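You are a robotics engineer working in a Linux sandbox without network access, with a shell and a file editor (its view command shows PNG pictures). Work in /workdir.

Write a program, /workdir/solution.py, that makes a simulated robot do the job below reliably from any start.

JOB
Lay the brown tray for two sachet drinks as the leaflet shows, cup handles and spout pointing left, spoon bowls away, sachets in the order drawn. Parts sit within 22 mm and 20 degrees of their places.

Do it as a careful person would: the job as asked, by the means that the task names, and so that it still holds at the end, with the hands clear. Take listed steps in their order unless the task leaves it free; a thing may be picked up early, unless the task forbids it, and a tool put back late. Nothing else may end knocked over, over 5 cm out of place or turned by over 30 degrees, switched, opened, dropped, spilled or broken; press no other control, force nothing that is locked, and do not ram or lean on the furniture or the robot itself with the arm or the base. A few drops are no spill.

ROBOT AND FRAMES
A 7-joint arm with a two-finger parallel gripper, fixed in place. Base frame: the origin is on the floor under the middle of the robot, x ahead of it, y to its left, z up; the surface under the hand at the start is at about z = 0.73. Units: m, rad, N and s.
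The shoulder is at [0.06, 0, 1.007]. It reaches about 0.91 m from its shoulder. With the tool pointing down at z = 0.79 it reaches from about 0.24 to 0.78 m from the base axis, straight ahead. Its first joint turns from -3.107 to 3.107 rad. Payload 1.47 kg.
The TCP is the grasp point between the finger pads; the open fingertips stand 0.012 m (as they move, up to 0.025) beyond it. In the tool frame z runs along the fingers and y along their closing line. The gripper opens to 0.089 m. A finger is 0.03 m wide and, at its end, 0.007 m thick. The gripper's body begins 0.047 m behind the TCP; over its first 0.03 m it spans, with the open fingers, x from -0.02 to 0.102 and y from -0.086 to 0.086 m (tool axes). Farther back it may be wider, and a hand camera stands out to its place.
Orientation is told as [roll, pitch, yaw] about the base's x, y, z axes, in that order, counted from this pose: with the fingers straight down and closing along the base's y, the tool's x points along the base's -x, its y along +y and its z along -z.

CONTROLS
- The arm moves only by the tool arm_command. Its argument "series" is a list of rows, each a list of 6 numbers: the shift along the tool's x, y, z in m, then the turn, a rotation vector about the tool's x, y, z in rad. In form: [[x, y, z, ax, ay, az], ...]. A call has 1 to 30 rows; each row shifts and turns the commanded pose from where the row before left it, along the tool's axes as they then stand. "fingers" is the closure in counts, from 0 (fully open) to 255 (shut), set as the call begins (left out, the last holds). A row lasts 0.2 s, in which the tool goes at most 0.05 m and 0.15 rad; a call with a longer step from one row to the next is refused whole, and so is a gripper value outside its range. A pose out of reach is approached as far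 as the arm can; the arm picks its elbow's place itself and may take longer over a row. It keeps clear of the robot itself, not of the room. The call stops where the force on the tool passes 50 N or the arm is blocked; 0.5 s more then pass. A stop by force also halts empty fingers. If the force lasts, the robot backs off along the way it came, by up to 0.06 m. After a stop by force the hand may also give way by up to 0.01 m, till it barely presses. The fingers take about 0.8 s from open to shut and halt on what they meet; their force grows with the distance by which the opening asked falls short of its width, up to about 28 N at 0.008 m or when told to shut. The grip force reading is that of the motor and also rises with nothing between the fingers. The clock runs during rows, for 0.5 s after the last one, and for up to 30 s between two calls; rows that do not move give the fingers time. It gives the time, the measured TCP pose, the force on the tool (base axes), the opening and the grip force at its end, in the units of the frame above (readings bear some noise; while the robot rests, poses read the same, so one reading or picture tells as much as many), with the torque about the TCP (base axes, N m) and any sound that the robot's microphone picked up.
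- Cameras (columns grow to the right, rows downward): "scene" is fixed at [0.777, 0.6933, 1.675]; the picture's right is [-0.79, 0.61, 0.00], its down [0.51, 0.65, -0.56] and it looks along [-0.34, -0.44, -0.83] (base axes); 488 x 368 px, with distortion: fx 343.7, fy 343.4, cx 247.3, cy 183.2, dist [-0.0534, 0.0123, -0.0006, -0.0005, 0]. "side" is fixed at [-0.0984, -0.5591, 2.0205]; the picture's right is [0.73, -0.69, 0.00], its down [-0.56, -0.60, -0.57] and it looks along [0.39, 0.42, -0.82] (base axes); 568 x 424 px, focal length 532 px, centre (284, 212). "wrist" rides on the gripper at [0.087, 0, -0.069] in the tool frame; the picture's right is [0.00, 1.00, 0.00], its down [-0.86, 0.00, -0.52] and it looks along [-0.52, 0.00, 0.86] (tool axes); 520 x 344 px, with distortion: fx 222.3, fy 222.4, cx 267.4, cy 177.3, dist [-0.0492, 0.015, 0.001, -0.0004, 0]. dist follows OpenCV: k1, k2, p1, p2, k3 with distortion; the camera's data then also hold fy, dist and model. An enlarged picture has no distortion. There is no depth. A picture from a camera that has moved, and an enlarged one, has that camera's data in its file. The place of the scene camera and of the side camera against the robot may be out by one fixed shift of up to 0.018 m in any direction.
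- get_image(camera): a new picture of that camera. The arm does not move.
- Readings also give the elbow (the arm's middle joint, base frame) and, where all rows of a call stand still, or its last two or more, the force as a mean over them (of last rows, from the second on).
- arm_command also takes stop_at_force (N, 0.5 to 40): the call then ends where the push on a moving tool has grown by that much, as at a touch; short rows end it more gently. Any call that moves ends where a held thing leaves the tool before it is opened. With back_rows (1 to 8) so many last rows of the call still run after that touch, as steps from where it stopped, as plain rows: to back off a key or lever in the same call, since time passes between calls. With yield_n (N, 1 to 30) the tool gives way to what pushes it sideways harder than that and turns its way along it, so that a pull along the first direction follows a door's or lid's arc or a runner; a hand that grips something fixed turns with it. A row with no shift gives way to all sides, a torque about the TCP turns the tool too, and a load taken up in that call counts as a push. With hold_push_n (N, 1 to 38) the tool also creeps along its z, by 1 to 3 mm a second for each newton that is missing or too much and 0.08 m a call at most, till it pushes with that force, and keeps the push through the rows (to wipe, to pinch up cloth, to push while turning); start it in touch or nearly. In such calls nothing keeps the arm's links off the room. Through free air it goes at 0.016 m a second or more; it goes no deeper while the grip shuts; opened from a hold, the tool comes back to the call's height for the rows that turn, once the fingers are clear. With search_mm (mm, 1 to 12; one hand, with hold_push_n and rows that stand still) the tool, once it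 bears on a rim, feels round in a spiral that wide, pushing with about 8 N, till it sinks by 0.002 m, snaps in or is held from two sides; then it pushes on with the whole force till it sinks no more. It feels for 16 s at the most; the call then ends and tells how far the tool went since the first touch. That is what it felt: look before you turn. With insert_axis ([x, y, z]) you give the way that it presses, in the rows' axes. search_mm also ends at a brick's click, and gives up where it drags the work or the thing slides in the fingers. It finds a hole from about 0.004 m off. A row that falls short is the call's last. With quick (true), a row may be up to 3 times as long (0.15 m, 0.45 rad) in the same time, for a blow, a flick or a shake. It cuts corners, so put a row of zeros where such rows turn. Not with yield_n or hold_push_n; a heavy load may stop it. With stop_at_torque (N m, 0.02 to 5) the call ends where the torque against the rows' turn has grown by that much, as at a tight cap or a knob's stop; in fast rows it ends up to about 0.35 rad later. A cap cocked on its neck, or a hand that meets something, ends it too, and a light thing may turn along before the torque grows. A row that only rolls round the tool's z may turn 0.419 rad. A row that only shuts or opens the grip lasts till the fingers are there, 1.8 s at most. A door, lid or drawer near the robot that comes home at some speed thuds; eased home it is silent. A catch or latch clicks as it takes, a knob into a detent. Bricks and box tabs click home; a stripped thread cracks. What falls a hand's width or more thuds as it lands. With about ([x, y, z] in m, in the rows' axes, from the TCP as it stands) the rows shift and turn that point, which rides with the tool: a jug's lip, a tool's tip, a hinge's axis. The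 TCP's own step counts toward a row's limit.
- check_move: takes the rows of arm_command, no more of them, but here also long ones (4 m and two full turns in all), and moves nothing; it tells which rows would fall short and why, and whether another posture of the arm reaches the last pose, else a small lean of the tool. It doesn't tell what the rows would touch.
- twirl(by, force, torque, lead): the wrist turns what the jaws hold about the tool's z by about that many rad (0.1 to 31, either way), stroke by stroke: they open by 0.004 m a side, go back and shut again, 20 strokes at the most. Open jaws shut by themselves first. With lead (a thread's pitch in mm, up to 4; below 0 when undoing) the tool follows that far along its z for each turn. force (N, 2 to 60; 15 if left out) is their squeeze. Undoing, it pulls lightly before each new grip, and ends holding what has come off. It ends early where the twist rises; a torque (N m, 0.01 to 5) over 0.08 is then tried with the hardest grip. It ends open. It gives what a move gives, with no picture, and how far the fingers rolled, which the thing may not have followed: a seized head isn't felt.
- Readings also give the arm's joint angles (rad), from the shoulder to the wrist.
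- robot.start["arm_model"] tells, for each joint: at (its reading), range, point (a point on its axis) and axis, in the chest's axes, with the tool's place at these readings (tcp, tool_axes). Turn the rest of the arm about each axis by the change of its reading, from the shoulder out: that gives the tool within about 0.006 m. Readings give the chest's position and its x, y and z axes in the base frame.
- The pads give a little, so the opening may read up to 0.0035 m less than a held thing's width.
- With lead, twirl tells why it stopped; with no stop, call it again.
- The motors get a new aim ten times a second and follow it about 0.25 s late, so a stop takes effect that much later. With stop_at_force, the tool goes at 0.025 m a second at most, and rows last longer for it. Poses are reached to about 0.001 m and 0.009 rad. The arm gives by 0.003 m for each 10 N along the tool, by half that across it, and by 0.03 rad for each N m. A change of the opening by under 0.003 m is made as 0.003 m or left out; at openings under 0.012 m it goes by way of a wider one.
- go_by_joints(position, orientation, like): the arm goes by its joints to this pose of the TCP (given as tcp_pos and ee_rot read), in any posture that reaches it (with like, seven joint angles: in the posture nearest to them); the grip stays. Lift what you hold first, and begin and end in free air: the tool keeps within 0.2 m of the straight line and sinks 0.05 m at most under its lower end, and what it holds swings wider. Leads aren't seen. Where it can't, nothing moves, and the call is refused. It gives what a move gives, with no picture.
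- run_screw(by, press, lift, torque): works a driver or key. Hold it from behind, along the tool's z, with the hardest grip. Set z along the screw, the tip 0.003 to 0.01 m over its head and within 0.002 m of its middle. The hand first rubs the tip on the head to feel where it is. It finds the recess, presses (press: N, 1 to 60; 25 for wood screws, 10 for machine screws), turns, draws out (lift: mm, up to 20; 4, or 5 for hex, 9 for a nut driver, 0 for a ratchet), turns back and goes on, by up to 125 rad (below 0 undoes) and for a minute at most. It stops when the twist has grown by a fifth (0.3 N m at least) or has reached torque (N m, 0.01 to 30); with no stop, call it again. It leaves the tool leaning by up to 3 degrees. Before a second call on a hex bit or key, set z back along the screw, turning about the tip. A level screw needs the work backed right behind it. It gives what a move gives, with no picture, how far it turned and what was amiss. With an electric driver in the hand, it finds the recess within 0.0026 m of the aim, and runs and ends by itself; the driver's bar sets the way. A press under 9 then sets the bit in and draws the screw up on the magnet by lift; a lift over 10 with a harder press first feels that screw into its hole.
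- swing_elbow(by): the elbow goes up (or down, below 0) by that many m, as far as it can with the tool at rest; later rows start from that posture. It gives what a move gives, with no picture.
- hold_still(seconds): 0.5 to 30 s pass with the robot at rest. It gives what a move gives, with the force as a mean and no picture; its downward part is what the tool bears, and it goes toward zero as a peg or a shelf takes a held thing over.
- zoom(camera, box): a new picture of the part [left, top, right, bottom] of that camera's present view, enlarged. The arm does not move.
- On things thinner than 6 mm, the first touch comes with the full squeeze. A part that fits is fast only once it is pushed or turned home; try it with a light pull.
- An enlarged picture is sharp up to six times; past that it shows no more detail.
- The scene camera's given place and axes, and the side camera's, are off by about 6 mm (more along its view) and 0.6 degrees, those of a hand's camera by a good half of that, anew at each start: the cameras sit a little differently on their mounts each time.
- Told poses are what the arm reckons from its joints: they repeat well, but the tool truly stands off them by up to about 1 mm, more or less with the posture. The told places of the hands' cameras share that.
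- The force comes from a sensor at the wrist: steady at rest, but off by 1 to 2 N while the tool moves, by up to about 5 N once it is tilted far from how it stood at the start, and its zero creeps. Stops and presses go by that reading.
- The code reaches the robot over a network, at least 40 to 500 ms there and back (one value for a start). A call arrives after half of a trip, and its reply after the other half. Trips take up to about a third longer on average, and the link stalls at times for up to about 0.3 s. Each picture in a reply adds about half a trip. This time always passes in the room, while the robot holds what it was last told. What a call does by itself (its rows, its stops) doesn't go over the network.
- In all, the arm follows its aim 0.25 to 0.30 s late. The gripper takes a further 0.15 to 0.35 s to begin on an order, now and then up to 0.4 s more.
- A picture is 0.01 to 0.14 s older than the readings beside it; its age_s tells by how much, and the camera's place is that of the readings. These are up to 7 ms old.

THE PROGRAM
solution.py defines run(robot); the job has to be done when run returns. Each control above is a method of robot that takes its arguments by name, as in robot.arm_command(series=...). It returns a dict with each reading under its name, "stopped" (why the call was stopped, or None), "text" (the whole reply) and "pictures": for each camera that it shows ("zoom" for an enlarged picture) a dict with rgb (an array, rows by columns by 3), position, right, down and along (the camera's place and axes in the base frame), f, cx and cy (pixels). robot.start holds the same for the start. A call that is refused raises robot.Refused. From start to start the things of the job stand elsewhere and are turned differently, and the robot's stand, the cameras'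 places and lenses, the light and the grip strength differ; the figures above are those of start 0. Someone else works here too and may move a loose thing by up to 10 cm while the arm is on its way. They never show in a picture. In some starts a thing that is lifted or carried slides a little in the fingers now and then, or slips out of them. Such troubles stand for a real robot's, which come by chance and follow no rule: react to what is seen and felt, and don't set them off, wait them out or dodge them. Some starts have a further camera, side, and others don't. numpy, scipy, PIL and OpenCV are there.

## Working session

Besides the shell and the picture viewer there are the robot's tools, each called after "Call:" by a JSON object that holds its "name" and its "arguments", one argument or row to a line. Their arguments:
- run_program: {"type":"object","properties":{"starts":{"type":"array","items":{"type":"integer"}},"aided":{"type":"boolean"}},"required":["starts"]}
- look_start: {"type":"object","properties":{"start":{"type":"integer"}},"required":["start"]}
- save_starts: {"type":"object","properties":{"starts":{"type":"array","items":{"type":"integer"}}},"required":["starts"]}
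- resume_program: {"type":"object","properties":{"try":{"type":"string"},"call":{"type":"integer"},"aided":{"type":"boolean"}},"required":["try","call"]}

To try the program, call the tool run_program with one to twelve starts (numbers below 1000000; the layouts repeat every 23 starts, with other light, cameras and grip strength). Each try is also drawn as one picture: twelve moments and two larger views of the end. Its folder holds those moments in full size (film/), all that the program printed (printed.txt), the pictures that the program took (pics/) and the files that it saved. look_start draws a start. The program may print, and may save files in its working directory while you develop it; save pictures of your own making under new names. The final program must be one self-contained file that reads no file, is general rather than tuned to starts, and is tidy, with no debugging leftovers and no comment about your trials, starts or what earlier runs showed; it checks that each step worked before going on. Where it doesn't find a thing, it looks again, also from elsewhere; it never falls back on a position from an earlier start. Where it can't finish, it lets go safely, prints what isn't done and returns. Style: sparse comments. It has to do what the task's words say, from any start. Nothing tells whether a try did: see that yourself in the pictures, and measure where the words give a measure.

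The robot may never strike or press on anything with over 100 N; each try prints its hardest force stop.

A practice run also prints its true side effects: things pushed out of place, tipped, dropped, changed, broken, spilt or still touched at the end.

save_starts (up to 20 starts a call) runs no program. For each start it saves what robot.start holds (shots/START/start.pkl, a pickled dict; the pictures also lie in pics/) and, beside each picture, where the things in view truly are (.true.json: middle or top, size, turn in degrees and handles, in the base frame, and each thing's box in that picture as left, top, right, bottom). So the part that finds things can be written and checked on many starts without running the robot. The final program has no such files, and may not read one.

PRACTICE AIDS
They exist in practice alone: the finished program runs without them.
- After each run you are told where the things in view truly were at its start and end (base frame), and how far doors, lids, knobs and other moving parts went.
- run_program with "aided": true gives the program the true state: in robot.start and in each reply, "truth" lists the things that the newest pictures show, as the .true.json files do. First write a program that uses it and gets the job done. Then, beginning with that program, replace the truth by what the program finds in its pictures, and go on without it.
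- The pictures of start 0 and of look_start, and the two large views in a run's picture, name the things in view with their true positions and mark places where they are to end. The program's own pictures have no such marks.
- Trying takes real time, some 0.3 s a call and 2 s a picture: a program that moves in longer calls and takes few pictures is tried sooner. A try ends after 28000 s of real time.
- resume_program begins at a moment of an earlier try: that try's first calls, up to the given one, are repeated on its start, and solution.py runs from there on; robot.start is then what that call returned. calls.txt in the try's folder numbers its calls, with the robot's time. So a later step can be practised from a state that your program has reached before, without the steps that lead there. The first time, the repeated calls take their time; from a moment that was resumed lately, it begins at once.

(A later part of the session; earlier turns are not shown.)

Call:
{"name": "run_program", "arguments": {
  "starts": [300,301,302,303,304,305,306,307,308,309,310,311]
}}

```text
start 300: the program ran to its end; ended at 1039 s after 534 calls; force stops 0; side effects: none; picture: runs/021_start300/film.png
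truly, at the start (base frame, m): serving tray middle [0.432, -0.024, 0.74], turned -88.0 degrees; saucer middle [0.285, 0.407, 0.739], turned 108.0 degrees; cup middle [0.5, 0.303, 0.76], turned 4.0 degrees; spoon middle [0.481, 0.416, 0.809], turned -162.0 degrees; saucer middle [0.298, -0.363, 0.739], turned -92.0 degrees; cup middle [0.483, -0.348, 0.76], turned -6.0 degrees; spoon middle [0.484, 0.437, 0.809], turned 136.0 degrees; sachet rack middle [0.447, -0.507, 0.746], turned 159.0 degrees; orange sachet middle [0.646, -0.325, 0.775], turned -90.0 degrees; lemon sachet middle [0.582, -0.325, 0.775], turned -90.0 degrees; berry sachet middle [0.614, -0.325, 0.775], turned -90.0 degrees; hot water pot middle [0.68, 0.373, 0.776], turned -38.0 degrees; pot lid middle [0.4, 0.558, 0.743], turned -106.0 degrees; sugar bowl middle [0.647, -0.427, 0.757], turned -111.0 degrees; sugar lid middle [0.312, -0.534, 0.743], turned -50.0 degrees; spoon pot middle [0.496, 0.425, 0.78], turned -96.0 degrees
truly, at the end (base frame, m): serving tray middle [0.432, -0.024, 0.74], turned -88.0 degrees; saucer middle [0.362, 0.11, 0.744], turned -12.0 degrees; cup middle [0.365, 0.126, 0.77], turned 92.0 degrees; spoon middle [0.397, -0.2, 0.742], turned 1.0 degrees; saucer middle [0.373, -0.095, 0.744], turned 1.0 degrees; cup middle [0.374, -0.086, 0.77], turned 95.0 degrees; spoon middle [0.386, 0.011, 0.742], turned 1.0 degrees; sachet rack middle [0.503, 0.125, 0.751], turned -178.0 degrees; orange sachet middle [0.502, 0.158, 0.78], turned 2.0 degrees; lemon sachet middle [0.503, 0.123, 0.78], turned 2.0 degrees; berry sachet middle [0.504, 0.093, 0.78], turned 3.0 degrees; hot water pot middle [0.522, -0.068, 0.781], turned -88.0 degrees; pot lid middle [0.522, -0.064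, 0.834], turned 180.0 degrees; sugar bowl middle [0.533, -0.19, 0.762], turned -110.0 degrees; sugar lid middle [0.533, -0.189, 0.797], turned -18.0 degrees; spoon pot middle [0.496, 0.425, 0.78], turned -96.0 degrees
truly, parts that move: light switch rocker turns from -7 (shut) to 7 (open) degrees: 7 at the start, 7 to 7 on the way, 7 at the end
right saucer: it slipped out of the fingers
The tray is laid.
t 1039 calls 534 pics 187 cpu 94 real 844

start 301: the program ran to its end; ended at 861 s after 532 calls; force stops 0; side effects: none; picture: runs/021_start301/film.png
truly, at the start (base frame, m): serving tray middle [0.42, 0.09, 0.74], turned -90.0 degrees; saucer middle [0.301, 0.438, 0.739], turned -87.0 degrees; cup middle [0.507, 0.396, 0.76], turned 2.0 degrees; spoon middle [0.455, 0.515, 0.809], turned -156.0 degrees; saucer middle [0.281, -0.259, 0.739], turned -90.0 degrees; cup middle [0.466, -0.239, 0.76], turned 20.0 degrees; spoon middle [0.457, 0.536, 0.809], turned 142.0 degrees; sachet rack middle [0.441, -0.396, 0.746], turned 147.0 degrees; orange sachet middle [0.646, -0.225, 0.775], turned -90.0 degrees; lemon sachet middle [0.582, -0.225, 0.775], turned -90.0 degrees; berry sachet middle [0.614, -0.225, 0.775], turned -90.0 degrees; hot water pot middle [0.646, 0.482, 0.776], turned -88.0 degrees; pot lid middle [0.401, 0.649, 0.743], turned 45.0 degrees; sugar bowl middle [0.559, -0.397, 0.757], turned -178.0 degrees; sugar lid middle [0.301, -0.396, 0.743], turned -174.0 degrees
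truly, at the end (base frame, m): serving tray middle [0.42, 0.09, 0.74], turned -90.0 degrees; saucer middle [0.36, 0.227, 0.744], turned 153.0 degrees; cup middle [0.364, 0.241, 0.77], turned 89.0 degrees; spoon middle [0.378, -0.087, 0.742], turned 0.0 degrees; saucer middle [0.359, 0.015, 0.744], turned 29.0 degrees; cup middle [0.362, 0.024, 0.77], turned 88.0 degrees; spoon middle [0.376, 0.123, 0.742], turned -1.0 degrees; sachet rack middle [0.494, 0.232, 0.751], turned 179.0 degrees; orange sachet middle [0.495, 0.262, 0.78], turned -1.0 degrees; lemon sachet middle [0.495, 0.231, 0.78], turned -1.0 degrees; berry sachet middle [0.495, 0.199, 0.78], turned 1.0 degrees; hot water pot middle [0.508, 0.04, 0.781], turned -90.0 degrees; pot lid middle [0.51, 0.043, 0.834], turned -14.0 degrees; sugar bowl middle [0.515, -0.082, 0.762], turned -178.0 degrees; sugar lid middle [0.513, -0.082, 0.797], turned -128.0 degrees; leaflet middle [0.716, 0.08, 0.863], turned -99.0 degrees
truly, parts that move: light switch rocker turns from -7 (shut) to 7 (open) degrees: 7 at the start, 7 to 7 on the way, 7 at the end
pot: it has been moved
The tray is laid.
t 861 calls 532 pics 189 cpu 84 real 801

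start 302: the program ran to its end; ended at 891 s after 517 calls; force stops 0; side effects: none; picture: runs/021_start302/film.png
truly, at the start (base frame, m): serving tray middle [0.47, -0.01, 0.74], turned -90.0 degrees; saucer middle [0.351, 0.325, 0.739], turned -96.0 degrees; cup middle [0.529, 0.295, 0.76], turned -25.0 degrees; spoon middle [0.537, 0.426, 0.809], turned -178.0 degrees; saucer middle [0.342, -0.399, 0.739], turned 107.0 degrees; cup middle [0.529, -0.314, 0.76], turned 25.0 degrees; spoon middle [0.546, 0.445, 0.809], turned 120.0 degrees; sachet rack middle [0.817, -0.324, 0.746], turned 76.0 degrees; orange sachet middle [0.696, -0.325, 0.775], turned -90.0 degrees; lemon sachet middle [0.632, -0.325, 0.775], turned -90.0 degrees; berry sachet middle [0.664, -0.325, 0.775], turned -90.0 degrees; hot water pot middle [0.756, 0.365, 0.776], turned -30.0 degrees; pot lid middle [0.327, 0.491, 0.744], turned -109.0 degrees; sugar bowl middle [0.556, -0.504, 0.757], turned -61.0 degrees; sugar lid middle [0.426, -0.567, 0.743], turned 137.0 degrees; spoon pot middle [0.555, 0.43, 0.78], turned -112.0 degrees
truly, at the end (base frame, m): serving tray middle [0.47, -0.01, 0.74], turned -90.0 degrees; saucer middle [0.412, 0.131, 0.744], turned 157.0 degrees; cup middle [0.415, 0.147, 0.77], turned 90.0 degrees; spoon middle [0.43, -0.183, 0.742], turned -1.0 degrees; saucer middle [0.412, -0.078, 0.744], turned -163.0 degrees; cup middle [0.415, -0.069, 0.77], turned 89.0 degrees; spoon middle [0.428, 0.027, 0.742], turned 0.0 degrees; sachet rack middle [0.554, 0.135, 0.751], turned 179.0 degrees; orange sachet middle [0.555, 0.167, 0.78], turned -1.0 degrees; lemon sachet middle [0.554, 0.135, 0.78], turned -1.0 degrees; berry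 sachet middle [0.553, 0.102, 0.78], turned 0.0 degrees; hot water pot middle [0.56, -0.054, 0.781], turned -90.0 degrees; pot lid middle [0.559, -0.049, 0.834], turned -169.0 degrees; sugar bowl middle [0.568, -0.178, 0.762], turned -47.0 degrees; sugar lid middle [0.569, -0.178, 0.797], turned -177.0 degrees; spoon pot middle [0.555, 0.43, 0.78], turned -112.0 degrees
truly, parts that move: light switch rocker turns from -7 (shut) to 7 (open) degrees: 7 at the start, 7 to 7 on the way, 7 at the end
The tray is laid.
t 891 calls 517 pics 182 cpu 85 real 781

start 303: the program ran to its end; ended at 878 s after 517 calls; force stops 0; side effects: none; picture: runs/021_start303/film.png
truly, at the start (base frame, m): serving tray middle [0.455, -0.069, 0.74], turned -88.0 degrees; saucer middle [0.303, 0.314, 0.739], turned -101.0 degrees; cup middle [0.476, 0.242, 0.76], turned -18.0 degrees; spoon middle [0.48, 0.369, 0.809], turned -158.0 degrees; saucer middle [0.291, -0.44, 0.739], turned -101.0 degrees; cup middle [0.451, -0.395, 0.76], turned 77.0 degrees; spoon middle [0.482, 0.39, 0.809], turned 139.0 degrees; sachet rack middle [0.56, -0.532, 0.746], turned -171.0 degrees; orange sachet middle [0.646, -0.375, 0.775], turned -90.0 degrees; lemon sachet middle [0.582, -0.375, 0.775], turned -90.0 degrees; berry sachet middle [0.614, -0.375, 0.775], turned -90.0 degrees; hot water pot middle [0.65, 0.363, 0.776], turned 150.0 degrees; pot lid middle [0.284, 0.511, 0.743], turned 62.0 degrees; sugar bowl middle [0.665, -0.505, 0.757], turned -66.0 degrees; sugar lid middle [0.308, -0.593, 0.743], turned -54.0 degrees; leaflet middle [0.746, -0.11, 0.863], turned -94.0 degrees
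truly, at the end (base frame, m): serving tray middle [0.455, -0.069, 0.74], turned -88.0 degrees; saucer middle [0.388, 0.069, 0.744], turned -178.0 degrees; cup middle [0.393, 0.085, 0.77], turned 88.0 degrees; spoon middle [0.423, -0.245, 0.742], turned 2.0 degrees; saucer middle [0.399, -0.143, 0.744], turned 7.0 degrees; cup middle [0.398, -0.134, 0.77], turned 90.0 degrees; spoon middle [0.412, -0.037, 0.742], turned 2.0 degrees; sachet rack middle [0.53, 0.078, 0.751], turned -177.0 degrees; orange sachet middle [0.529, 0.109, 0.78], turned 2.0 degrees; lemon sachet middle [0.529, 0.077, 0.78], turned 3.0 degrees; berry sachet middle [0.531, 0.047, 0.78], turned 3.0 degrees; hot water pot middle [0.55, -0.115, 0.781], turned -84.0 degrees; pot lid middle [0.551, -0.111, 0.834], turned -3.0 degrees; sugar bowl middle [0.559, -0.236, 0.762], turned -94.0 degrees; sugar lid middle [0.559, -0.236, 0.797], turned -18.0 degrees; spoon pot middle [0.494, 0.379, 0.78], turned -94.0 degrees
The tray is laid.
t 878 calls 517 pics 182 cpu 81 real 796

start 304: the program ran to its end; ended at 857 s after 532 calls; force stops 0; side effects: none; picture: runs/021_start304/film.png
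truly, at the start (base frame, m): serving tray middle [0.47, -0.06, 0.74], turned -90.0 degrees; saucer middle [0.346, 0.3, 0.739], turned -95.0 degrees; cup middle [0.548, 0.249, 0.76], turned -20.0 degrees; spoon middle [0.507, 0.392, 0.809], turned -161.0 degrees; saucer middle [0.353, -0.399, 0.739], turned -96.0 degrees; cup middle [0.532, -0.372, 0.76], turned 29.0 degrees; spoon middle [0.511, 0.413, 0.809], turned 137.0 degrees; sachet rack middle [0.46, -0.547, 0.746], turned -104.0 degrees; orange sachet middle [0.696, -0.375, 0.775], turned -90.0 degrees; lemon sachet middle [0.632, -0.375, 0.775], turned -90.0 degrees; berry sachet middle [0.664, -0.375, 0.775], turned -90.0 degrees; hot water pot middle [0.714, 0.255, 0.776], turned -7.0 degrees; pot lid middle [0.642, 0.436, 0.744], turned -63.0 degrees; sugar bowl middle [0.741, -0.486, 0.757], turned -54.0 degrees; sugar lid middle [0.323, -0.573, 0.743], turned -18.0 degrees; spoon pot middle [0.523, 0.401, 0.78], turned -95.0 degrees
truly, at the end (base frame, m): serving tray middle [0.47, -0.06, 0.74], turned -90.0 degrees; saucer middle [0.408, 0.076, 0.744], turned -170.0 degrees; cup middle [0.41, 0.089, 0.77], turned 89.0 degrees; spoon middle [0.427, -0.235, 0.742], turned 0.0 degrees; saucer middle [0.411, -0.131, 0.744], turned -5.0 degrees; cup middle [0.411, -0.123, 0.77], turned 89.0 degrees; spoon middle [0.424, -0.027, 0.742], turned 0.0 degrees; sachet rack middle [0.545, 0.092, 0.751], turned -2.0 degrees; orange sachet middle [0.547, 0.122, 0.78], turned -2.0 degrees; lemon sachet middle [0.546, 0.09, 0.78], turned -1.0 degrees; berry sachet middle [0.545, 0.061, 0.78], turned -1.0 degrees; hot water pot middle [0.559, -0.109, 0.781], turned -89.0 degrees; pot lid middle [0.56, -0.105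, 0.834], turned -106.0 degrees; sugar bowl middle [0.566, -0.232, 0.762], turned 36.0 degrees; sugar lid middle [0.566, -0.232, 0.797], turned 72.0 degrees; spoon pot middle [0.523, 0.404, 0.78], turned -91.0 degrees
truly, parts that move: light switch rocker turns from -7 (shut) to 7 (open) degrees: 7 at the start, 7 to 7 on the way, 7 at the end
sugar lid: it has been moved
The tray is laid.
t 857 calls 532 pics 186 cpu 85 real 801

start 305: the program ran to its end; ended at 1392 s after 930 calls; force stops 0; side effects: none; picture: runs/021_start305/film.png
truly, at the start (base frame, m): serving tray middle [0.42, 0.09, 0.74], turned -90.0 degrees; saucer middle [0.311, 0.425, 0.739], turned -95.0 degrees; cup middle [0.479, 0.395, 0.76], turned -25.0 degrees; spoon middle [0.489, 0.516, 0.809], turned -157.0 degrees; saucer middle [0.304, -0.235, 0.739], turned -99.0 degrees; cup middle [0.479, -0.214, 0.76], turned 25.0 degrees; spoon middle [0.492, 0.537, 0.809], turned 140.0 degrees; sachet rack middle [0.456, -0.369, 0.746], turned 14.0 degrees; orange sachet middle [0.646, -0.225, 0.775], turned -90.0 degrees; lemon sachet middle [0.582, -0.225, 0.775], turned -90.0 degrees; berry sachet middle [0.614, -0.225, 0.775], turned -90.0 degrees; hot water pot middle [0.696, 0.487, 0.776], turned -141.0 degrees; pot lid middle [0.309, 0.569, 0.744], turned -130.0 degrees; sugar bowl middle [0.688, -0.329, 0.757], turned 142.0 degrees; sugar lid middle [0.293, -0.415, 0.743], turned 128.0 degrees; spoon pot middle [0.505, 0.526, 0.78], turned -92.0 degrees
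truly, at the end (base frame, m): serving tray middle [0.42, 0.09, 0.74], turned -90.0 degrees; saucer middle [0.359, 0.237, 0.744], turned 101.0 degrees; cup middle [0.357, 0.25, 0.77], turned 92.0 degrees; spoon middle [0.381, -0.079, 0.742], turned -3.0 degrees; saucer middle [0.359, 0.023, 0.744], turned -53.0 degrees; cup middle [0.362, 0.034, 0.77], turned 90.0 degrees; spoon middle [0.376, 0.13, 0.742], turned 1.0 degrees; sachet rack middle [0.503, 0.245, 0.751], turned 179.0 degrees; orange sachet middle [0.503, 0.278, 0.78], turned -1.0 degrees; lemon sachet middle [0.503, 0.245, 0.78], turned -1.0 degrees; berry sachet middle [0.503, 0.213, 0.78], turned 0.0 degrees; hot water pot middle [0.575, 0.336, 0.777], turned 178.0 degrees; pot lid middle [0.309, 0.569, 0.744], turned -130.0 degrees; sugar bowl middle [0.517, -0.074, 0.762], turned 140.0 degrees; sugar lid middle [0.517, -0.073, 0.797], turned 173.0 degrees; leaflet middle [0.709, 0.122, 0.863], turned -84.0 degrees
truly, parts that move: light switch rocker turns from -7 (shut) to 7 (open) degrees: 7 at the start, 7 to 7 on the way, 7 at the end
 moved [-30.   -9.9   0. ] yaw -97 tilt 0  cpu 0.4
pot: the pot is nowhere to be seen
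  fit[259] pot 0.11 at [578.3 356.9 730. ] moved [46. -4.  0.] yaw 90 tilt 0  cpu 0.5
  fit[261] pot 0.13 at [576.7 356.8 730. ] moved [44.3 -4.1  0. ] yaw 27 tilt 0  cpu 0.3
SWEEP 0.1 pot
  fit[268] pot 0.06 at [336.6 561.2 730. ] moved [ 1.1 -5.9  0. ] yaw -93 tilt 0  cpu 0.5
  fit[270] pot 0.15 at [575.5 355.3 730. ] moved [ 2.1 -1.   0. ] yaw 58 tilt 0  cpu 0.6
  fit[272] pot 0.06 at [788.8 -85.2 730. ] moved [-80.1 -21.5   0. ] yaw -99 tilt 0  cpu 0.5
SWEEP -0.1 pot
  fit[279] pot 0.15 at [574.4 360.2 730. ] moved [ 4.8 -0.9  0. ] yaw 61 tilt 0  cpu 0.4
  fit[281] pot 0.06 at [328.8 546.7 730. ] moved [-0.4 -2.7  0. ] yaw -91 tilt 0  cpu 0.5
  fit[283] pot 0.09 at [ 150.7 -152.   730. ] moved [-66.   73.9   0. ] yaw -2 tilt 0  cpu 0.3
pot: the pot is nowhere to be seen
  fit[287] pot 0.10 at [577.5 356.8 730. ] moved [45.1 -4.1  0. ] yaw 92 tilt 0  cpu 0.5
  fit[289] pot 0.13 at [577.7 356.7 730. ] moved [45.3 -4.2  0. ] yaw 25 tilt 0  cpu 0.5
SWEEP 0.1 pot
  fit[296] pot 0.06 at [337.2 561.5 730. ] moved [ 0.7 -5.3  0. ] yaw -88 tilt 0  cpu 0.5
  fit[298] pot 0.17 at [584.2 353.9 730. ] moved [ 7.7 -2.9  0. ] yaw 23 tilt 0  cpu 0.4
  fit[300] pot 0.09 at [876.9 -61.4 730. ] moved [6.1 3.4 0. ] yaw 78 tilt 0  cpu 0.4
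SWEEP -0.1 pot
  fit[307] pot 0.15 at [575.1 364.4 730. ] moved [5.7 4.1 0. ] yaw 63 tilt 0  cpu 0.4
  fit[309] pot 0.06 at [327.1 546.  730. ] moved [-2.2 -3.2  0. ] yaw 98 tilt 0  cpu 0.7
  fit[311] pot 0.07 at [147.4 -96.6 730. ] moved [-66.5  13.5   0. ] yaw -91 tilt 0  cpu 0.3
pot: the pot is nowhere to be seen
  fit[315] pot 0.10 at [575.4 355.5 730. ] moved [43.  -5.4  0. ] yaw 99 tilt 0  cpu 0.4
  fit[317] pot 0.13 at [577. 357. 730.] moved [44.6 -3.9  0. ] yaw 26 tilt 0  cpu 0.4
SWEEP 0.1 pot
  fit[324] pot 0.06 at [335.9 564.9 730. ] moved [-0.1 -2.4  0. ] yaw -93 tilt 0  cpu 0.6
  fit[326] pot 0.18 at [580.5 354.8 730. ] moved [ 6.1 -1.9  0. ] yaw 28 tilt 0  cpu 0.5
  fit[328] pot 0.07 at [873.2 -61.5 730. ] moved [3.6 3.2 0. ] yaw 79 tilt 0  cpu 0.4
SWEEP -0.1 pot
  fit[335] pot 0.06 at [332.4 553.5 730. ] moved [2.  5.8 0. ] yaw -92 tilt 0  cpu 0.7
  fit[337] pot 0.13 at [577.4 356.6 730. ] moved [ 6.9 -2.8  0. ] yaw 70 tilt 0  cpu 0.5
  fit[339] pot 0.10 at [180.   26.1 730. ] moved [-38.1 122.    0. ] yaw -95 tilt 0  cpu 0.5
pot: the pot is nowhere to be seen
Not finished: not laid: pot, pot lid
t 1392 calls 930 pics 379 cpu 142 real 1033

start 306: the program ran to its end; ended at 825 s after 517 calls; force stops 0; side effects: none; picture: runs/021_start306/film.png
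truly, at the start (base frame, m): serving tray middle [0.42, 0.04, 0.74], turned -90.0 degrees; saucer middle [0.289, 0.36, 0.739], turned -91.0 degrees; cup middle [0.471, 0.347, 0.76], turned -12.0 degrees; spoon middle [0.476, 0.512, 0.809], turned -144.0 degrees; saucer middle [0.277, -0.313, 0.739], turned -111.0 degrees; cup middle [0.479, -0.264, 0.76], turned 25.0 degrees; spoon middle [0.473, 0.532, 0.809], turned 154.0 degrees; sachet rack middle [0.45, -0.39, 0.746], turned 0.0 degrees; orange sachet middle [0.646, -0.275, 0.775], turned -90.0 degrees; lemon sachet middle [0.582, -0.275, 0.775], turned -90.0 degrees; berry sachet middle [0.614, -0.275, 0.775], turned -90.0 degrees; hot water pot middle [0.659, 0.353, 0.776], turned -70.0 degrees; pot lid middle [0.337, 0.547, 0.743], turned -88.0 degrees; sugar bowl middle [0.565, -0.452, 0.757], turned -150.0 degrees; sugar lid middle [0.438, -0.493, 0.743], turned -41.0 degrees; leaflet middle [0.712, -0.006, 0.863], turned -87.0 degrees
truly, at the end (base frame, m): serving tray middle [0.42, 0.04, 0.74], turned -90.0 degrees; saucer middle [0.358, 0.178, 0.744], turned 163.0 degrees; cup middle [0.361, 0.193, 0.77], turned 91.0 degrees; spoon middle [0.376, -0.134, 0.742], turned 0.0 degrees; saucer middle [0.36, -0.03, 0.744], turned -64.0 degrees; cup middle [0.36, -0.021, 0.77], turned 89.0 degrees; spoon middle [0.372, 0.078, 0.742], turned -1.0 degrees; sachet rack middle [0.494, 0.186, 0.751], turned 180.0 degrees; orange sachet middle [0.494, 0.216, 0.78], turned 0.0 degrees; lemon sachet middle [0.494, 0.184, 0.78], turned 0.0 degrees; berry sachet middle [0.495, 0.155, 0.78], turned 1.0 degrees; hot water pot middle [0.508, -0.007, 0.781], turned -90.0 degrees; pot lid middle [0.508, -0.003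, 0.834], turned -149.0 degrees; sugar bowl middle [0.514, -0.13, 0.762], turned -150.0 degrees; sugar lid middle [0.514, -0.129, 0.797], turned -10.0 degrees; spoon pot middle [0.487, 0.529, 0.78], turned -72.0 degrees
truly, parts that move: light switch rocker turns from -7 (shut) to 7 (open) degrees: 7 at the start, 7 to 7 on the way, 7 at the end
The tray is laid.
t 825 calls 517 pics 182 cpu 81 real 766

start 307: the program ran to its end; ended at 869 s after 518 calls; force stops 0; side effects: none; picture: runs/021_start307/film.png
truly, at the start (base frame, m): serving tray middle [0.47, -0.01, 0.74], turned -90.0 degrees; saucer middle [0.315, 0.378, 0.739], turned -114.0 degrees; cup middle [0.521, 0.298, 0.76], turned -27.0 degrees; spoon middle [0.584, 0.434, 0.809], turned -149.0 degrees; saucer middle [0.35, -0.35, 0.739], turned -84.0 degrees; cup middle [0.529, -0.314, 0.76], turned 25.0 degrees; spoon middle [0.583, 0.455, 0.809], turned 148.0 degrees; sachet rack middle [0.533, -0.475, 0.746], turned -6.0 degrees; orange sachet middle [0.696, -0.325, 0.775], turned -90.0 degrees; lemon sachet middle [0.632, -0.325, 0.775], turned -90.0 degrees; berry sachet middle [0.664, -0.325, 0.775], turned -90.0 degrees; hot water pot middle [0.723, 0.38, 0.776], turned -80.0 degrees; pot lid middle [0.365, 0.547, 0.743], turned -134.0 degrees; sugar bowl middle [0.747, -0.455, 0.757], turned -35.0 degrees; sugar lid middle [0.438, -0.559, 0.743], turned 19.0 degrees; leaflet middle [0.77, -0.033, 0.863], turned -96.0 degrees
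truly, at the end (base frame, m): serving tray middle [0.47, -0.01, 0.74], turned -90.0 degrees; saucer middle [0.41, 0.129, 0.744], turned 141.0 degrees; cup middle [0.414, 0.144, 0.77], turned 88.0 degrees; spoon middle [0.429, -0.183, 0.742], turned 0.0 degrees; saucer middle [0.412, -0.077, 0.744], turned -10.0 degrees; cup middle [0.413, -0.068, 0.77], turned 90.0 degrees; spoon middle [0.427, 0.026, 0.742], turned 0.0 degrees; sachet rack middle [0.552, 0.136, 0.751], turned 1.0 degrees; orange sachet middle [0.552, 0.169, 0.78], turned 0.0 degrees; lemon sachet middle [0.553, 0.137, 0.78], turned 1.0 degrees; berry sachet middle [0.553, 0.104, 0.78], turned 2.0 degrees; hot water pot middle [0.56, -0.056, 0.781], turned -89.0 degrees; pot lid middle [0.561, -0.051, 0.834], turned 166.0 degrees; sugar bowl middle [0.567, -0.18, 0.762], turned 41.0 degrees; sugar lid middle [0.568, -0.179, 0.797], turned 64.0 degrees; spoon pot middle [0.596, 0.451, 0.78], turned -77.0 degrees
truly, parts that move: light switch rocker turns from -7 (shut) to 7 (open) degrees: 7 at the start, 7 to 7 on the way, 7 at the end
The tray is laid.
t 869 calls 518 pics 182 cpu 83 real 793

start 308: the program ran to its end; ended at 888 s after 515 calls; force stops 0; side effects: none; picture: runs/021_start308/film.png
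truly, at the start (base frame, m): serving tray middle [0.42, 0.04, 0.74], turned -90.0 degrees; saucer middle [0.302, 0.377, 0.739], turned -104.0 degrees; cup middle [0.494, 0.356, 0.76], turned -3.0 degrees; spoon middle [0.493, 0.505, 0.809], turned -154.0 degrees; saucer middle [0.301, -0.301, 0.739], turned -98.0 degrees; cup middle [0.479, -0.264, 0.76], turned 25.0 degrees; spoon middle [0.493, 0.525, 0.809], turned 144.0 degrees; sachet rack middle [0.496, -0.431, 0.746], turned -93.0 degrees; orange sachet middle [0.646, -0.275, 0.775], turned -90.0 degrees; lemon sachet middle [0.582, -0.275, 0.775], turned -90.0 degrees; berry sachet middle [0.614, -0.275, 0.775], turned -90.0 degrees; hot water pot middle [0.649, 0.325, 0.776], turned -115.0 degrees; pot lid middle [0.295, 0.564, 0.743], turned 169.0 degrees; sugar bowl middle [0.607, -0.411, 0.757], turned -150.0 degrees; sugar lid middle [0.319, -0.467, 0.743], turned 119.0 degrees; leaflet middle [0.737, 0.002, 0.863], turned -78.0 degrees
truly, at the end (base frame, m): serving tray middle [0.42, 0.04, 0.74], turned -90.0 degrees; saucer middle [0.36, 0.177, 0.744], turned 152.0 degrees; cup middle [0.363, 0.192, 0.77], turned 90.0 degrees; spoon middle [0.379, -0.135, 0.742], turned 0.0 degrees; saucer middle [0.361, -0.03, 0.744], turned -54.0 degrees; cup middle [0.363, -0.02, 0.77], turned 90.0 degrees; spoon middle [0.375, 0.077, 0.742], turned 0.0 degrees; sachet rack middle [0.499, 0.186, 0.751], turned 1.0 degrees; orange sachet middle [0.499, 0.216, 0.78], turned 1.0 degrees; lemon sachet middle [0.5, 0.184, 0.78], turned 1.0 degrees; berry sachet middle [0.5, 0.153, 0.78], turned 2.0 degrees; hot water pot middle [0.508, -0.007, 0.781], turned -90.0 degrees; pot lid middle [0.507, -0.002,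 0.834], turned 110.0 degrees; sugar bowl middle [0.516, -0.131, 0.762], turned -150.0 degrees; sugar lid middle [0.516, -0.13, 0.797], turned 164.0 degrees; spoon pot middle [0.507, 0.515, 0.78], turned -88.0 degrees
The tray is laid.
t 887 calls 515 pics 182 cpu 82 real 797

start 309: the program ran to its end; ended at 933 s after 540 calls; force stops 0; side effects: none; picture: runs/021_start309/film.png
truly, at the start (base frame, m): serving tray middle [0.42, -0.01, 0.74], turned -90.0 degrees; saucer middle [0.355, 0.307, 0.739], turned -92.0 degrees; cup middle [0.518, 0.31, 0.76], turned 5.0 degrees; spoon middle [0.462, 0.46, 0.809], turned -150.0 degrees; saucer middle [0.294, -0.358, 0.739], turned -89.0 degrees; cup middle [0.479, -0.314, 0.76], turned 25.0 degrees; spoon middle [0.461, 0.48, 0.809], turned 147.0 degrees; sachet rack middle [0.444, -0.475, 0.746], turned 8.0 degrees; orange sachet middle [0.646, -0.325, 0.775], turned -90.0 degrees; lemon sachet middle [0.582, -0.325, 0.775], turned -90.0 degrees; berry sachet middle [0.614, -0.325, 0.775], turned -90.0 degrees; hot water pot middle [0.699, 0.327, 0.776], turned 34.0 degrees; pot lid middle [0.281, 0.503, 0.743], turned 77.0 degrees; sugar bowl middle [0.558, -0.522, 0.757], turned -164.0 degrees; sugar lid middle [0.617, -0.431, 0.743], turned -78.0 degrees; spoon pot middle [0.475, 0.471, 0.78], turned -84.0 degrees
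truly, at the end (base frame, m): serving tray middle [0.42, -0.01, 0.74], turned -90.0 degrees; saucer middle [0.354, 0.125, 0.744], turned 148.0 degrees; cup middle [0.359, 0.14, 0.77], turned 89.0 degrees; spoon middle [0.378, -0.184, 0.742], turned 0.0 degrees; saucer middle [0.359, -0.08, 0.744], turned 2.0 degrees; cup middle [0.36, -0.072, 0.77], turned 91.0 degrees; spoon middle [0.373, 0.024, 0.742], turned 1.0 degrees; sachet rack middle [0.497, 0.136, 0.751], turned 179.0 degrees; orange sachet middle [0.498, 0.166, 0.78], turned -1.0 degrees; lemon sachet middle [0.497, 0.134, 0.78], turned -1.0 degrees; berry sachet middle [0.497, 0.105, 0.78], turned 0.0 degrees; hot water pot middle [0.507, -0.057, 0.781], turned -89.0 degrees; pot lid middle [0.506, -0.052, 0.834], turned 16.0 degrees; sugar bowl middle [0.517, -0.18, 0.762], turned -169.0 degrees; sugar lid middle [0.517, -0.18, 0.797], turned -58.0 degrees; spoon pot middle [0.475, 0.472, 0.78], turned -83.0 degrees
truly, parts that move: light switch rocker turns from -7 (shut) to 7 (open) degrees: 7 at the start, 7 to 7 on the way, 7 at the end
sugar lid: it slipped out of the fingers
The tray is laid.
t 933 calls 540 pics 187 cpu 84 real 823

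start 310: the program ran to its end; ended at 894 s after 533 calls; force stops 0; side effects: none; picture: runs/021_start310/film.png
truly, at the start (base frame, m): serving tray middle [0.47, -0.06, 0.74], turned -90.0 degrees; saucer middle [0.338, 0.295, 0.739], turned -86.0 degrees; cup middle [0.571, 0.282, 0.76], turned -2.0 degrees; spoon middle [0.529, 0.402, 0.809], turned -177.0 degrees; saucer middle [0.339, -0.412, 0.739], turned -5.0 degrees; cup middle [0.488, -0.374, 0.76], turned 96.0 degrees; spoon middle [0.538, 0.421, 0.809], turned 120.0 degrees; sachet rack middle [0.491, -0.547, 0.746], turned 117.0 degrees; orange sachet middle [0.696, -0.375, 0.775], turned -90.0 degrees; lemon sachet middle [0.632, -0.375, 0.775], turned -90.0 degrees; berry sachet middle [0.664, -0.375, 0.775], turned -90.0 degrees; hot water pot middle [0.704, 0.315, 0.776], turned -75.0 degrees; pot lid middle [0.385, 0.494, 0.743], turned -88.0 degrees; sugar bowl middle [0.677, -0.51, 0.757], turned 6.0 degrees; sugar lid middle [0.326, -0.561, 0.743], turned 56.0 degrees; spoon pot middle [0.546, 0.406, 0.78], turned -111.0 degrees
truly, at the end (base frame, m): serving tray middle [0.47, -0.06, 0.74], turned -90.0 degrees; saucer middle [0.408, 0.081, 0.744], turned -174.0 degrees; cup middle [0.412, 0.095, 0.77], turned 88.0 degrees; spoon middle [0.429, -0.237, 0.742], turned -1.0 degrees; saucer middle [0.41, -0.13, 0.744], turned 100.0 degrees; cup middle [0.41, -0.122, 0.77], turned 84.0 degrees; spoon middle [0.426, -0.024, 0.742], turned -1.0 degrees; sachet rack middle [0.546, 0.083, 0.751], turned 180.0 degrees; orange sachet middle [0.548, 0.113, 0.78], turned -1.0 degrees; lemon sachet middle [0.548, 0.082, 0.78], turned 0.0 degrees; berry sachet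 middle [0.547, 0.05, 0.78], turned 1.0 degrees; hot water pot middle [0.56, -0.107, 0.781], turned -90.0 degrees; pot lid middle [0.561, -0.103, 0.834], turned -163.0 degrees; sugar bowl middle [0.566, -0.231, 0.762], turned -24.0 degrees; sugar lid middle [0.565, -0.231, 0.797], turned 86.0 degrees; spoon pot middle [0.545, 0.406, 0.78], turned -112.0 degrees
truly, parts that move: light switch rocker turns from -7 (shut) to 7 (open) degrees: 7 at the start, 7 to 7 on the way, 7 at the end
left cup: it has been moved
The tray is laid.
t 893 calls 533 pics 189 cpu 88 real 802

start 311: the program ran to its end; ended at 1002 s after 586 calls; force stops 0; side effects: none; picture: runs/021_start311/film.png
truly, at the start (base frame, m): serving tray middle [0.47, -0.01, 0.74], turned -90.0 degrees; saucer middle [0.356, 0.341, 0.739], turned -83.0 degrees; cup middle [0.526, 0.299, 0.76], turned -14.0 degrees; spoon middle [0.505, 0.415, 0.809], turned -156.0 degrees; saucer middle [0.35, -0.339, 0.739], turned -82.0 degrees; cup middle [0.529, -0.314, 0.76], turned 25.0 degrees; spoon middle [0.507, 0.436, 0.809], turned 142.0 degrees; sachet rack middle [0.373, -0.501, 0.746], turned -44.0 degrees; orange sachet middle [0.696, -0.325, 0.775], turned -90.0 degrees; lemon sachet middle [0.632, -0.325, 0.775], turned -90.0 degrees; berry sachet middle [0.664, -0.325, 0.775], turned -90.0 degrees; hot water pot middle [0.795, 0.33, 0.776], turned -28.0 degrees; pot lid middle [0.378, 0.596, 0.743], turned -37.0 degrees; sugar bowl middle [0.613, -0.483, 0.757], turned 165.0 degrees; sugar lid middle [0.511, -0.527, 0.743], turned 3.0 degrees; leaflet middle [0.78, 0.006, 0.863], turned -83.0 degrees
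truly, at the end (base frame, m): serving tray middle [0.47, -0.01, 0.74], turned -90.0 degrees; saucer middle [0.408, 0.13, 0.744], turned -174.0 degrees; cup middle [0.412, 0.146, 0.77], turned 87.0 degrees; spoon middle [0.426, -0.182, 0.742], turned 0.0 degrees; saucer middle [0.412, -0.081, 0.744], turned 9.0 degrees; cup middle [0.414, -0.07, 0.77], turned 90.0 degrees; spoon middle [0.427, 0.027, 0.742], turned 0.0 degrees; sachet rack middle [0.554, 0.138, 0.751], turned 0.0 degrees; orange sachet middle [0.554, 0.168, 0.78], turned 0.0 degrees; lemon sachet middle [0.554, 0.136, 0.78], turned 0.0 degrees; berry sachet middle [0.555, 0.106, 0.78], turned 0.0 degrees; hot water pot middle [0.559, -0.054, 0.781], turned -90.0 degrees; pot lid middle [0.56, -0.049, 0.834], turned -98.0 degrees; sugar bowl middle [0.567, -0.177, 0.762], turned 164.0 degrees; sugar lid middle [0.568, -0.177, 0.797], turned 33.0 degrees; spoon pot middle [0.52, 0.425, 0.78], turned -90.0 degrees
Survey: the arm was stopped on its way
SWEEP 0.1 
right cup: the fingers met something
The tray is laid.
t 1002 calls 585 pics 214 cpu 114 real 874
```

```bash
cd /workdir && grep -n -A14 "LAY pot$" runs/021_start305/log.txt | head -40 | cut -c1-200; tail -5 runs/021_start305/printed.txt | cut -c1-200; echo; head -30 runs/021_start311/log.txt | cut -c1-200; grep -n -i "refus" runs/021_start311/calls.txt | head; ls runs/021_start305 runs/021_start305/film
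```

```text
72: 452 #259 LAY pot
73- 458 #263   fit[98] tray 0.54 at [420.5  95.3 730. ] moved [-0.5 -1.8  0. ] yaw -0 tilt 0  cpu 0.2
74- 462 #267   fit[100] pot 0.56 at [698.6 490.9 730. ] moved [0.1 0.1 0. ] yaw 39 tilt 0  cpu 0.4
75- 462 #267    plan[6] tilt 22 open 89 cost 0.4 skew 0.0 h 0.88 cpu 0.3
76- 472 #272    shut 69.4
77- 476 #274       stopped stopped in row 8: the held thing left the tool; the commanded pose is now the measured one w 18.3
78- 480 #276 pot: it slipped out of the fingers
79: 480 #276 LAY pot
80- 484 #280   fit[103] tray 0.54 at [420.4  95.8 730. ] moved [-0.6 -1.4  0. ] yaw 0 tilt 0  cpu 0.2
81- 488 #284   fit[105] pot 0.10 at [578.8 356.4 730. ] moved [46.4 -4.5  0. ] yaw 89 tilt 0  cpu 0.9
82- 492 #288   fit[107] pot 0.12 at [577.2 357.  730. ] moved [44.9 -3.9  0. ] yaw 25 tilt 0  cpu 0.5
83- 492 #288 SWEEP 0.1 pot
84- 510 #302   fit[114] pot 0.06 at [335.7 564.4 730. ] moved [ 0.2 -2.8  0. ] yaw -91 tilt 0  cpu 0.6
85- 516 #306   fit[116] pot 0.11 at [ 676.  -333.9  730. ] moved [10.8  0.2  0. ] yaw -67 tilt 0  cpu 0.5
86- 521 #310   fit[118] pot 0.15 at [579.4 357.4 730. ] moved [0.3 2.3 0. ] yaw 5 tilt 0  cpu 0.5
87- 521 #310 SWEEP -0.1 pot
88- 539 #324   fit[125] pot 0.14 at [575.9 365.5 730. ] moved [6.7 4.9 0. ] yaw 65 tilt 0  cpu 0.5
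89- 542 #328   fit[127] pot 0.06 at [329.  548.5 730. ] moved [-2.7  0.8  0. ] yaw 91 tilt 0  cpu 0.6
90- 549 #332   fit[129] pot 0.07 at [ 676.7 -299.4  730. ] moved [ 7.2 -0.9  0. ] yaw 132 tilt 0  cpu 0.6
91- 549 #332 pot: the pot is nowhere to be seen
92: 549 #332 LAY pot
93- 554 #336   fit[131] tray 0.53 at [421.  95. 730.] moved [-0.  -2.1  0. ] yaw 0 tilt 0  cpu 0.2
94- 558 #340   fit[133] pot 0.13 at [577.3 356.6 730. ] moved [44.9 -4.4  0. ] yaw 26 tilt 0  cpu 0.4
95- 562 #344   fit[135] pot 0.11 at [576.8 352.  730. ] moved [44.4 -8.9  0. ] yaw 21 tilt 0  cpu 0.6
96- 562 #344 SWEEP 0.1 pot
97- 579 #358   fit[142] pot 0.06 at [335.9 561.4 730. ] moved [-0.2 -5.7  0. ] yaw -90 tilt 0  cpu 0.4
98- 586 #362   fit[144] pot 0.10 at [ 674.2 -333.7  730. ] moved [9.1 0.2 0. ] yaw -68 tilt 0  cpu 0.4
99- 591 #366   fit[146] pot 0.15 at [576.  355.1 730. ] moved [1.8 0.  0. ] yaw 57 tilt 0  cpu 0.7
100- 591 #366 SWEEP -0.1 pot
101- 611 #380   fit[153] pot 0.16 at [575.8 364.8 730. ] moved [6.  3.9 0. ] yaw 91 tilt 0  cpu 0.6
102- 615 #384   fit[155] pot 0.06 at [338.7 553.4 730. ] moved [8.5 4.7 0. ] yaw -97 tilt 0  cpu 0.5
103- 622 #388   fit[157] pot 0.07 at [ 669.6 -301.5  730. ] moved [ 0.5 -3.1  0. ] yaw 140 tilt 0  cpu 0.5
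104- 622 #388 pot: the pot is nowhere to be seen
105- 622 #388 LAY sugar bowl
106- 626 #392   fit[159] tray 0.54 at [420.4  95.3 730. ] moved [-0.6 -1.8  0. ] yaw 0 tilt 0  cpu 0.2
--
119: 688 #429 LAY pot
120- 692 #433   fit[173] tray 0.49 at [418.8  93.7 730. ] moved [-2.2 -3.5  0. ] yaw 1 tilt 0  cpu 0.2
121- 696 #437   fit[175] pot 0.13 at [576.6 356.5 730. ] moved [44.2 -4.4  0. ] yaw 26 tilt 0  cpu 0.5
122- 700 #441   fit[177] pot 0.12 at [576.7 356.8 730. ] moved [44.4 -4.1  0. ] yaw 27 tilt 0  cpu 0.4
  fit[337] pot 0.13 at [577.4 356.6 730. ] moved [ 6.9 -2.8  0. ] yaw 70 tilt 0  cpu 0.5
  fit[339] pot 0.10 at [180.   26.1 730. ] moved [-38.1 122.    0. ] yaw -95 tilt 0  cpu 0.5
pot: the pot is nowhere to be seen
Not finished: not laid: pot, pot lid
t 1392 calls 930 pics 379 cpu 142 real 1033

   0 #0 SWEEP 0 
  41 #14   fit[6] sugar lid 0.71 at [ 513.4 -524.4  730. ] moved [-2.1 -2.7  0. ] yaw 0 tilt 0  cpu 0.2
  67 #32 calib True 9 [ 0.6  2.2 -0.  10.2  5.  -2. ] 
  73 #36   fit[17] cup 0.77 at [512.6 303.  730. ] moved [2.4 3.  0. ] yaw -14 tilt 0  cpu 0.4
  78 #40   fit[19] cup 0.79 at [ 517.6 -318.3  730. ] moved [-2.6 -3.4  0. ] yaw 25 tilt 0  cpu 0.5
  84 #44   fit[21] saucer 0.87 at [356.2 342.1 730. ] moved [1.9 3.  0. ] yaw 0 tilt 0  cpu 0.2
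  89 #48   fit[23] saucer 0.83 at [ 350.9 -337.9  730. ] moved [-4.4 -5.4  0. ] yaw 0 tilt 0  cpu 0.2
  95 #52   fit[25] pot lid 0.72 at [378.2 596.5 730. ] moved [1.2 2.3 0. ] yaw 0 tilt 0  cpu 0.1
  95 #52 Survey: the arm was stopped on its way
  95 #52 SWEEP 0.1 
 134 #66   fit[32] sugar lid 0.72 at [ 513.5 -524.2  730. ] moved [-1.8 -2.9  0. ] yaw 0 tilt 0  cpu 0.2
 160 #84 calib True 9 [-0.   2.6 -0.3 11.6  7.4 -1.9] 
 166 #88   fit[43] cup 0.77 at [512.6 303.  730. ] moved [2.9 2.5 0. ] yaw -14 tilt 0  cpu 0.3
 173 #92   fit[45] cup 0.78 at [ 517.6 -318.4  730. ] moved [-3.2 -3.   0. ] yaw 25 tilt 0  cpu 0.4
 178 #96   fit[47] saucer 0.87 at [356.  342.5 730. ] moved [2.  2.5 0. ] yaw 0 tilt 0  cpu 0.2
 184 #100   fit[49] saucer 0.82 at [ 350.6 -338.   730. ] moved [-4.3 -4.   0. ] yaw 0 tilt 0  cpu 0.1
 190 #104   fit[51] pot lid 0.70 at [378.8 597.  730. ] moved [2.1 2.4 0. ] yaw 0 tilt 0  cpu 0.1
 197 #108   fit[53] sugar lid 0.73 at [ 512. -526.  730.] moved [0.4 0.1 0. ] yaw 0 tilt 0  cpu 0.2
 202 #112   fit[55] pot 0.56 at [791.7 333.7 730. ] moved [3.8 4.3 0. ] yaw 151 tilt 0  cpu 0.3
 208 #116   fit[57] rack 0.74 at [ 372.9 -499.8  730. ] moved [-3.9 -4.4  0. ] yaw 136 tilt 0  cpu 0.8
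 214 #120   fit[59] spoon beaker 0.44 at [518.7 425.7 730. ] moved [2.5 2.2 0. ] yaw 0 tilt 0  cpu 0.1
 219 #124   fit[61] sugar bowl 0.49 at [ 613.6 -482.   730. ] moved [-2.6 -3.8  0. ] yaw 0 tilt 0  cpu 0.2
 223 #128   fit[63] sachet holder 0.56 at [ 665.2 -323.3  730. ] moved [-2.9 -4.6  0. ] yaw 90 tilt 0  cpu 0.4
 230 #132   fit[65] spoon 0.55 at [474.3 402.4 854.3] moved [-44.4 -23.3  24.3] yaw -155 tilt 53  cpu 3.2
 237 #136   fit[67] spoon 0.59 at [473.6 402.7 855.1] moved [-0.7  0.3  0.8] yaw -156 tilt 58  cpu 0.2
 240 #140   fit[69] spoon 0.49 at [477.7 460.1 857.5] moved [-41.   34.4  27.5] yaw 145 tilt 116  cpu 3.5
 248 #144   fit[71] spoon 0.58 at [480.2 458.6 856.8] moved [ 2.5 -1.4 -0.7] yaw 142 tilt 126  cpu 0.3
 254 #148   fit[73] orange sachet 0.61 at [ 695.3 -324.   734. ] moved [30.2 -0.6  0. ] yaw 91 tilt 0  cpu 0.4
 258 #152   fit[75] lemon sachet 0.64 at [ 630.4 -324.   734. ] moved [-34.8  -0.7   0. ] yaw 91 tilt 0  cpu 0.4
 261 #156   fit[77] berry sachet 0.63 at [ 663.2 -323.9  734. ] moved [-2.  -0.5  0. ] yaw 91 tilt 0  cpu 0.4
runs/021_start305:
calls.txt
film
film.png
log.txt
pics
printed.txt
shots.pkl
solution.py

runs/021_start305/film:
00_0s.png
01_53s.png
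02_98s.png
03_144s.png
04_234s.png
05_329s.png
06_508s.png
07_703s.png
08_867s.png
09_1013s.png
10_1247s.png
11_1392s.png
```

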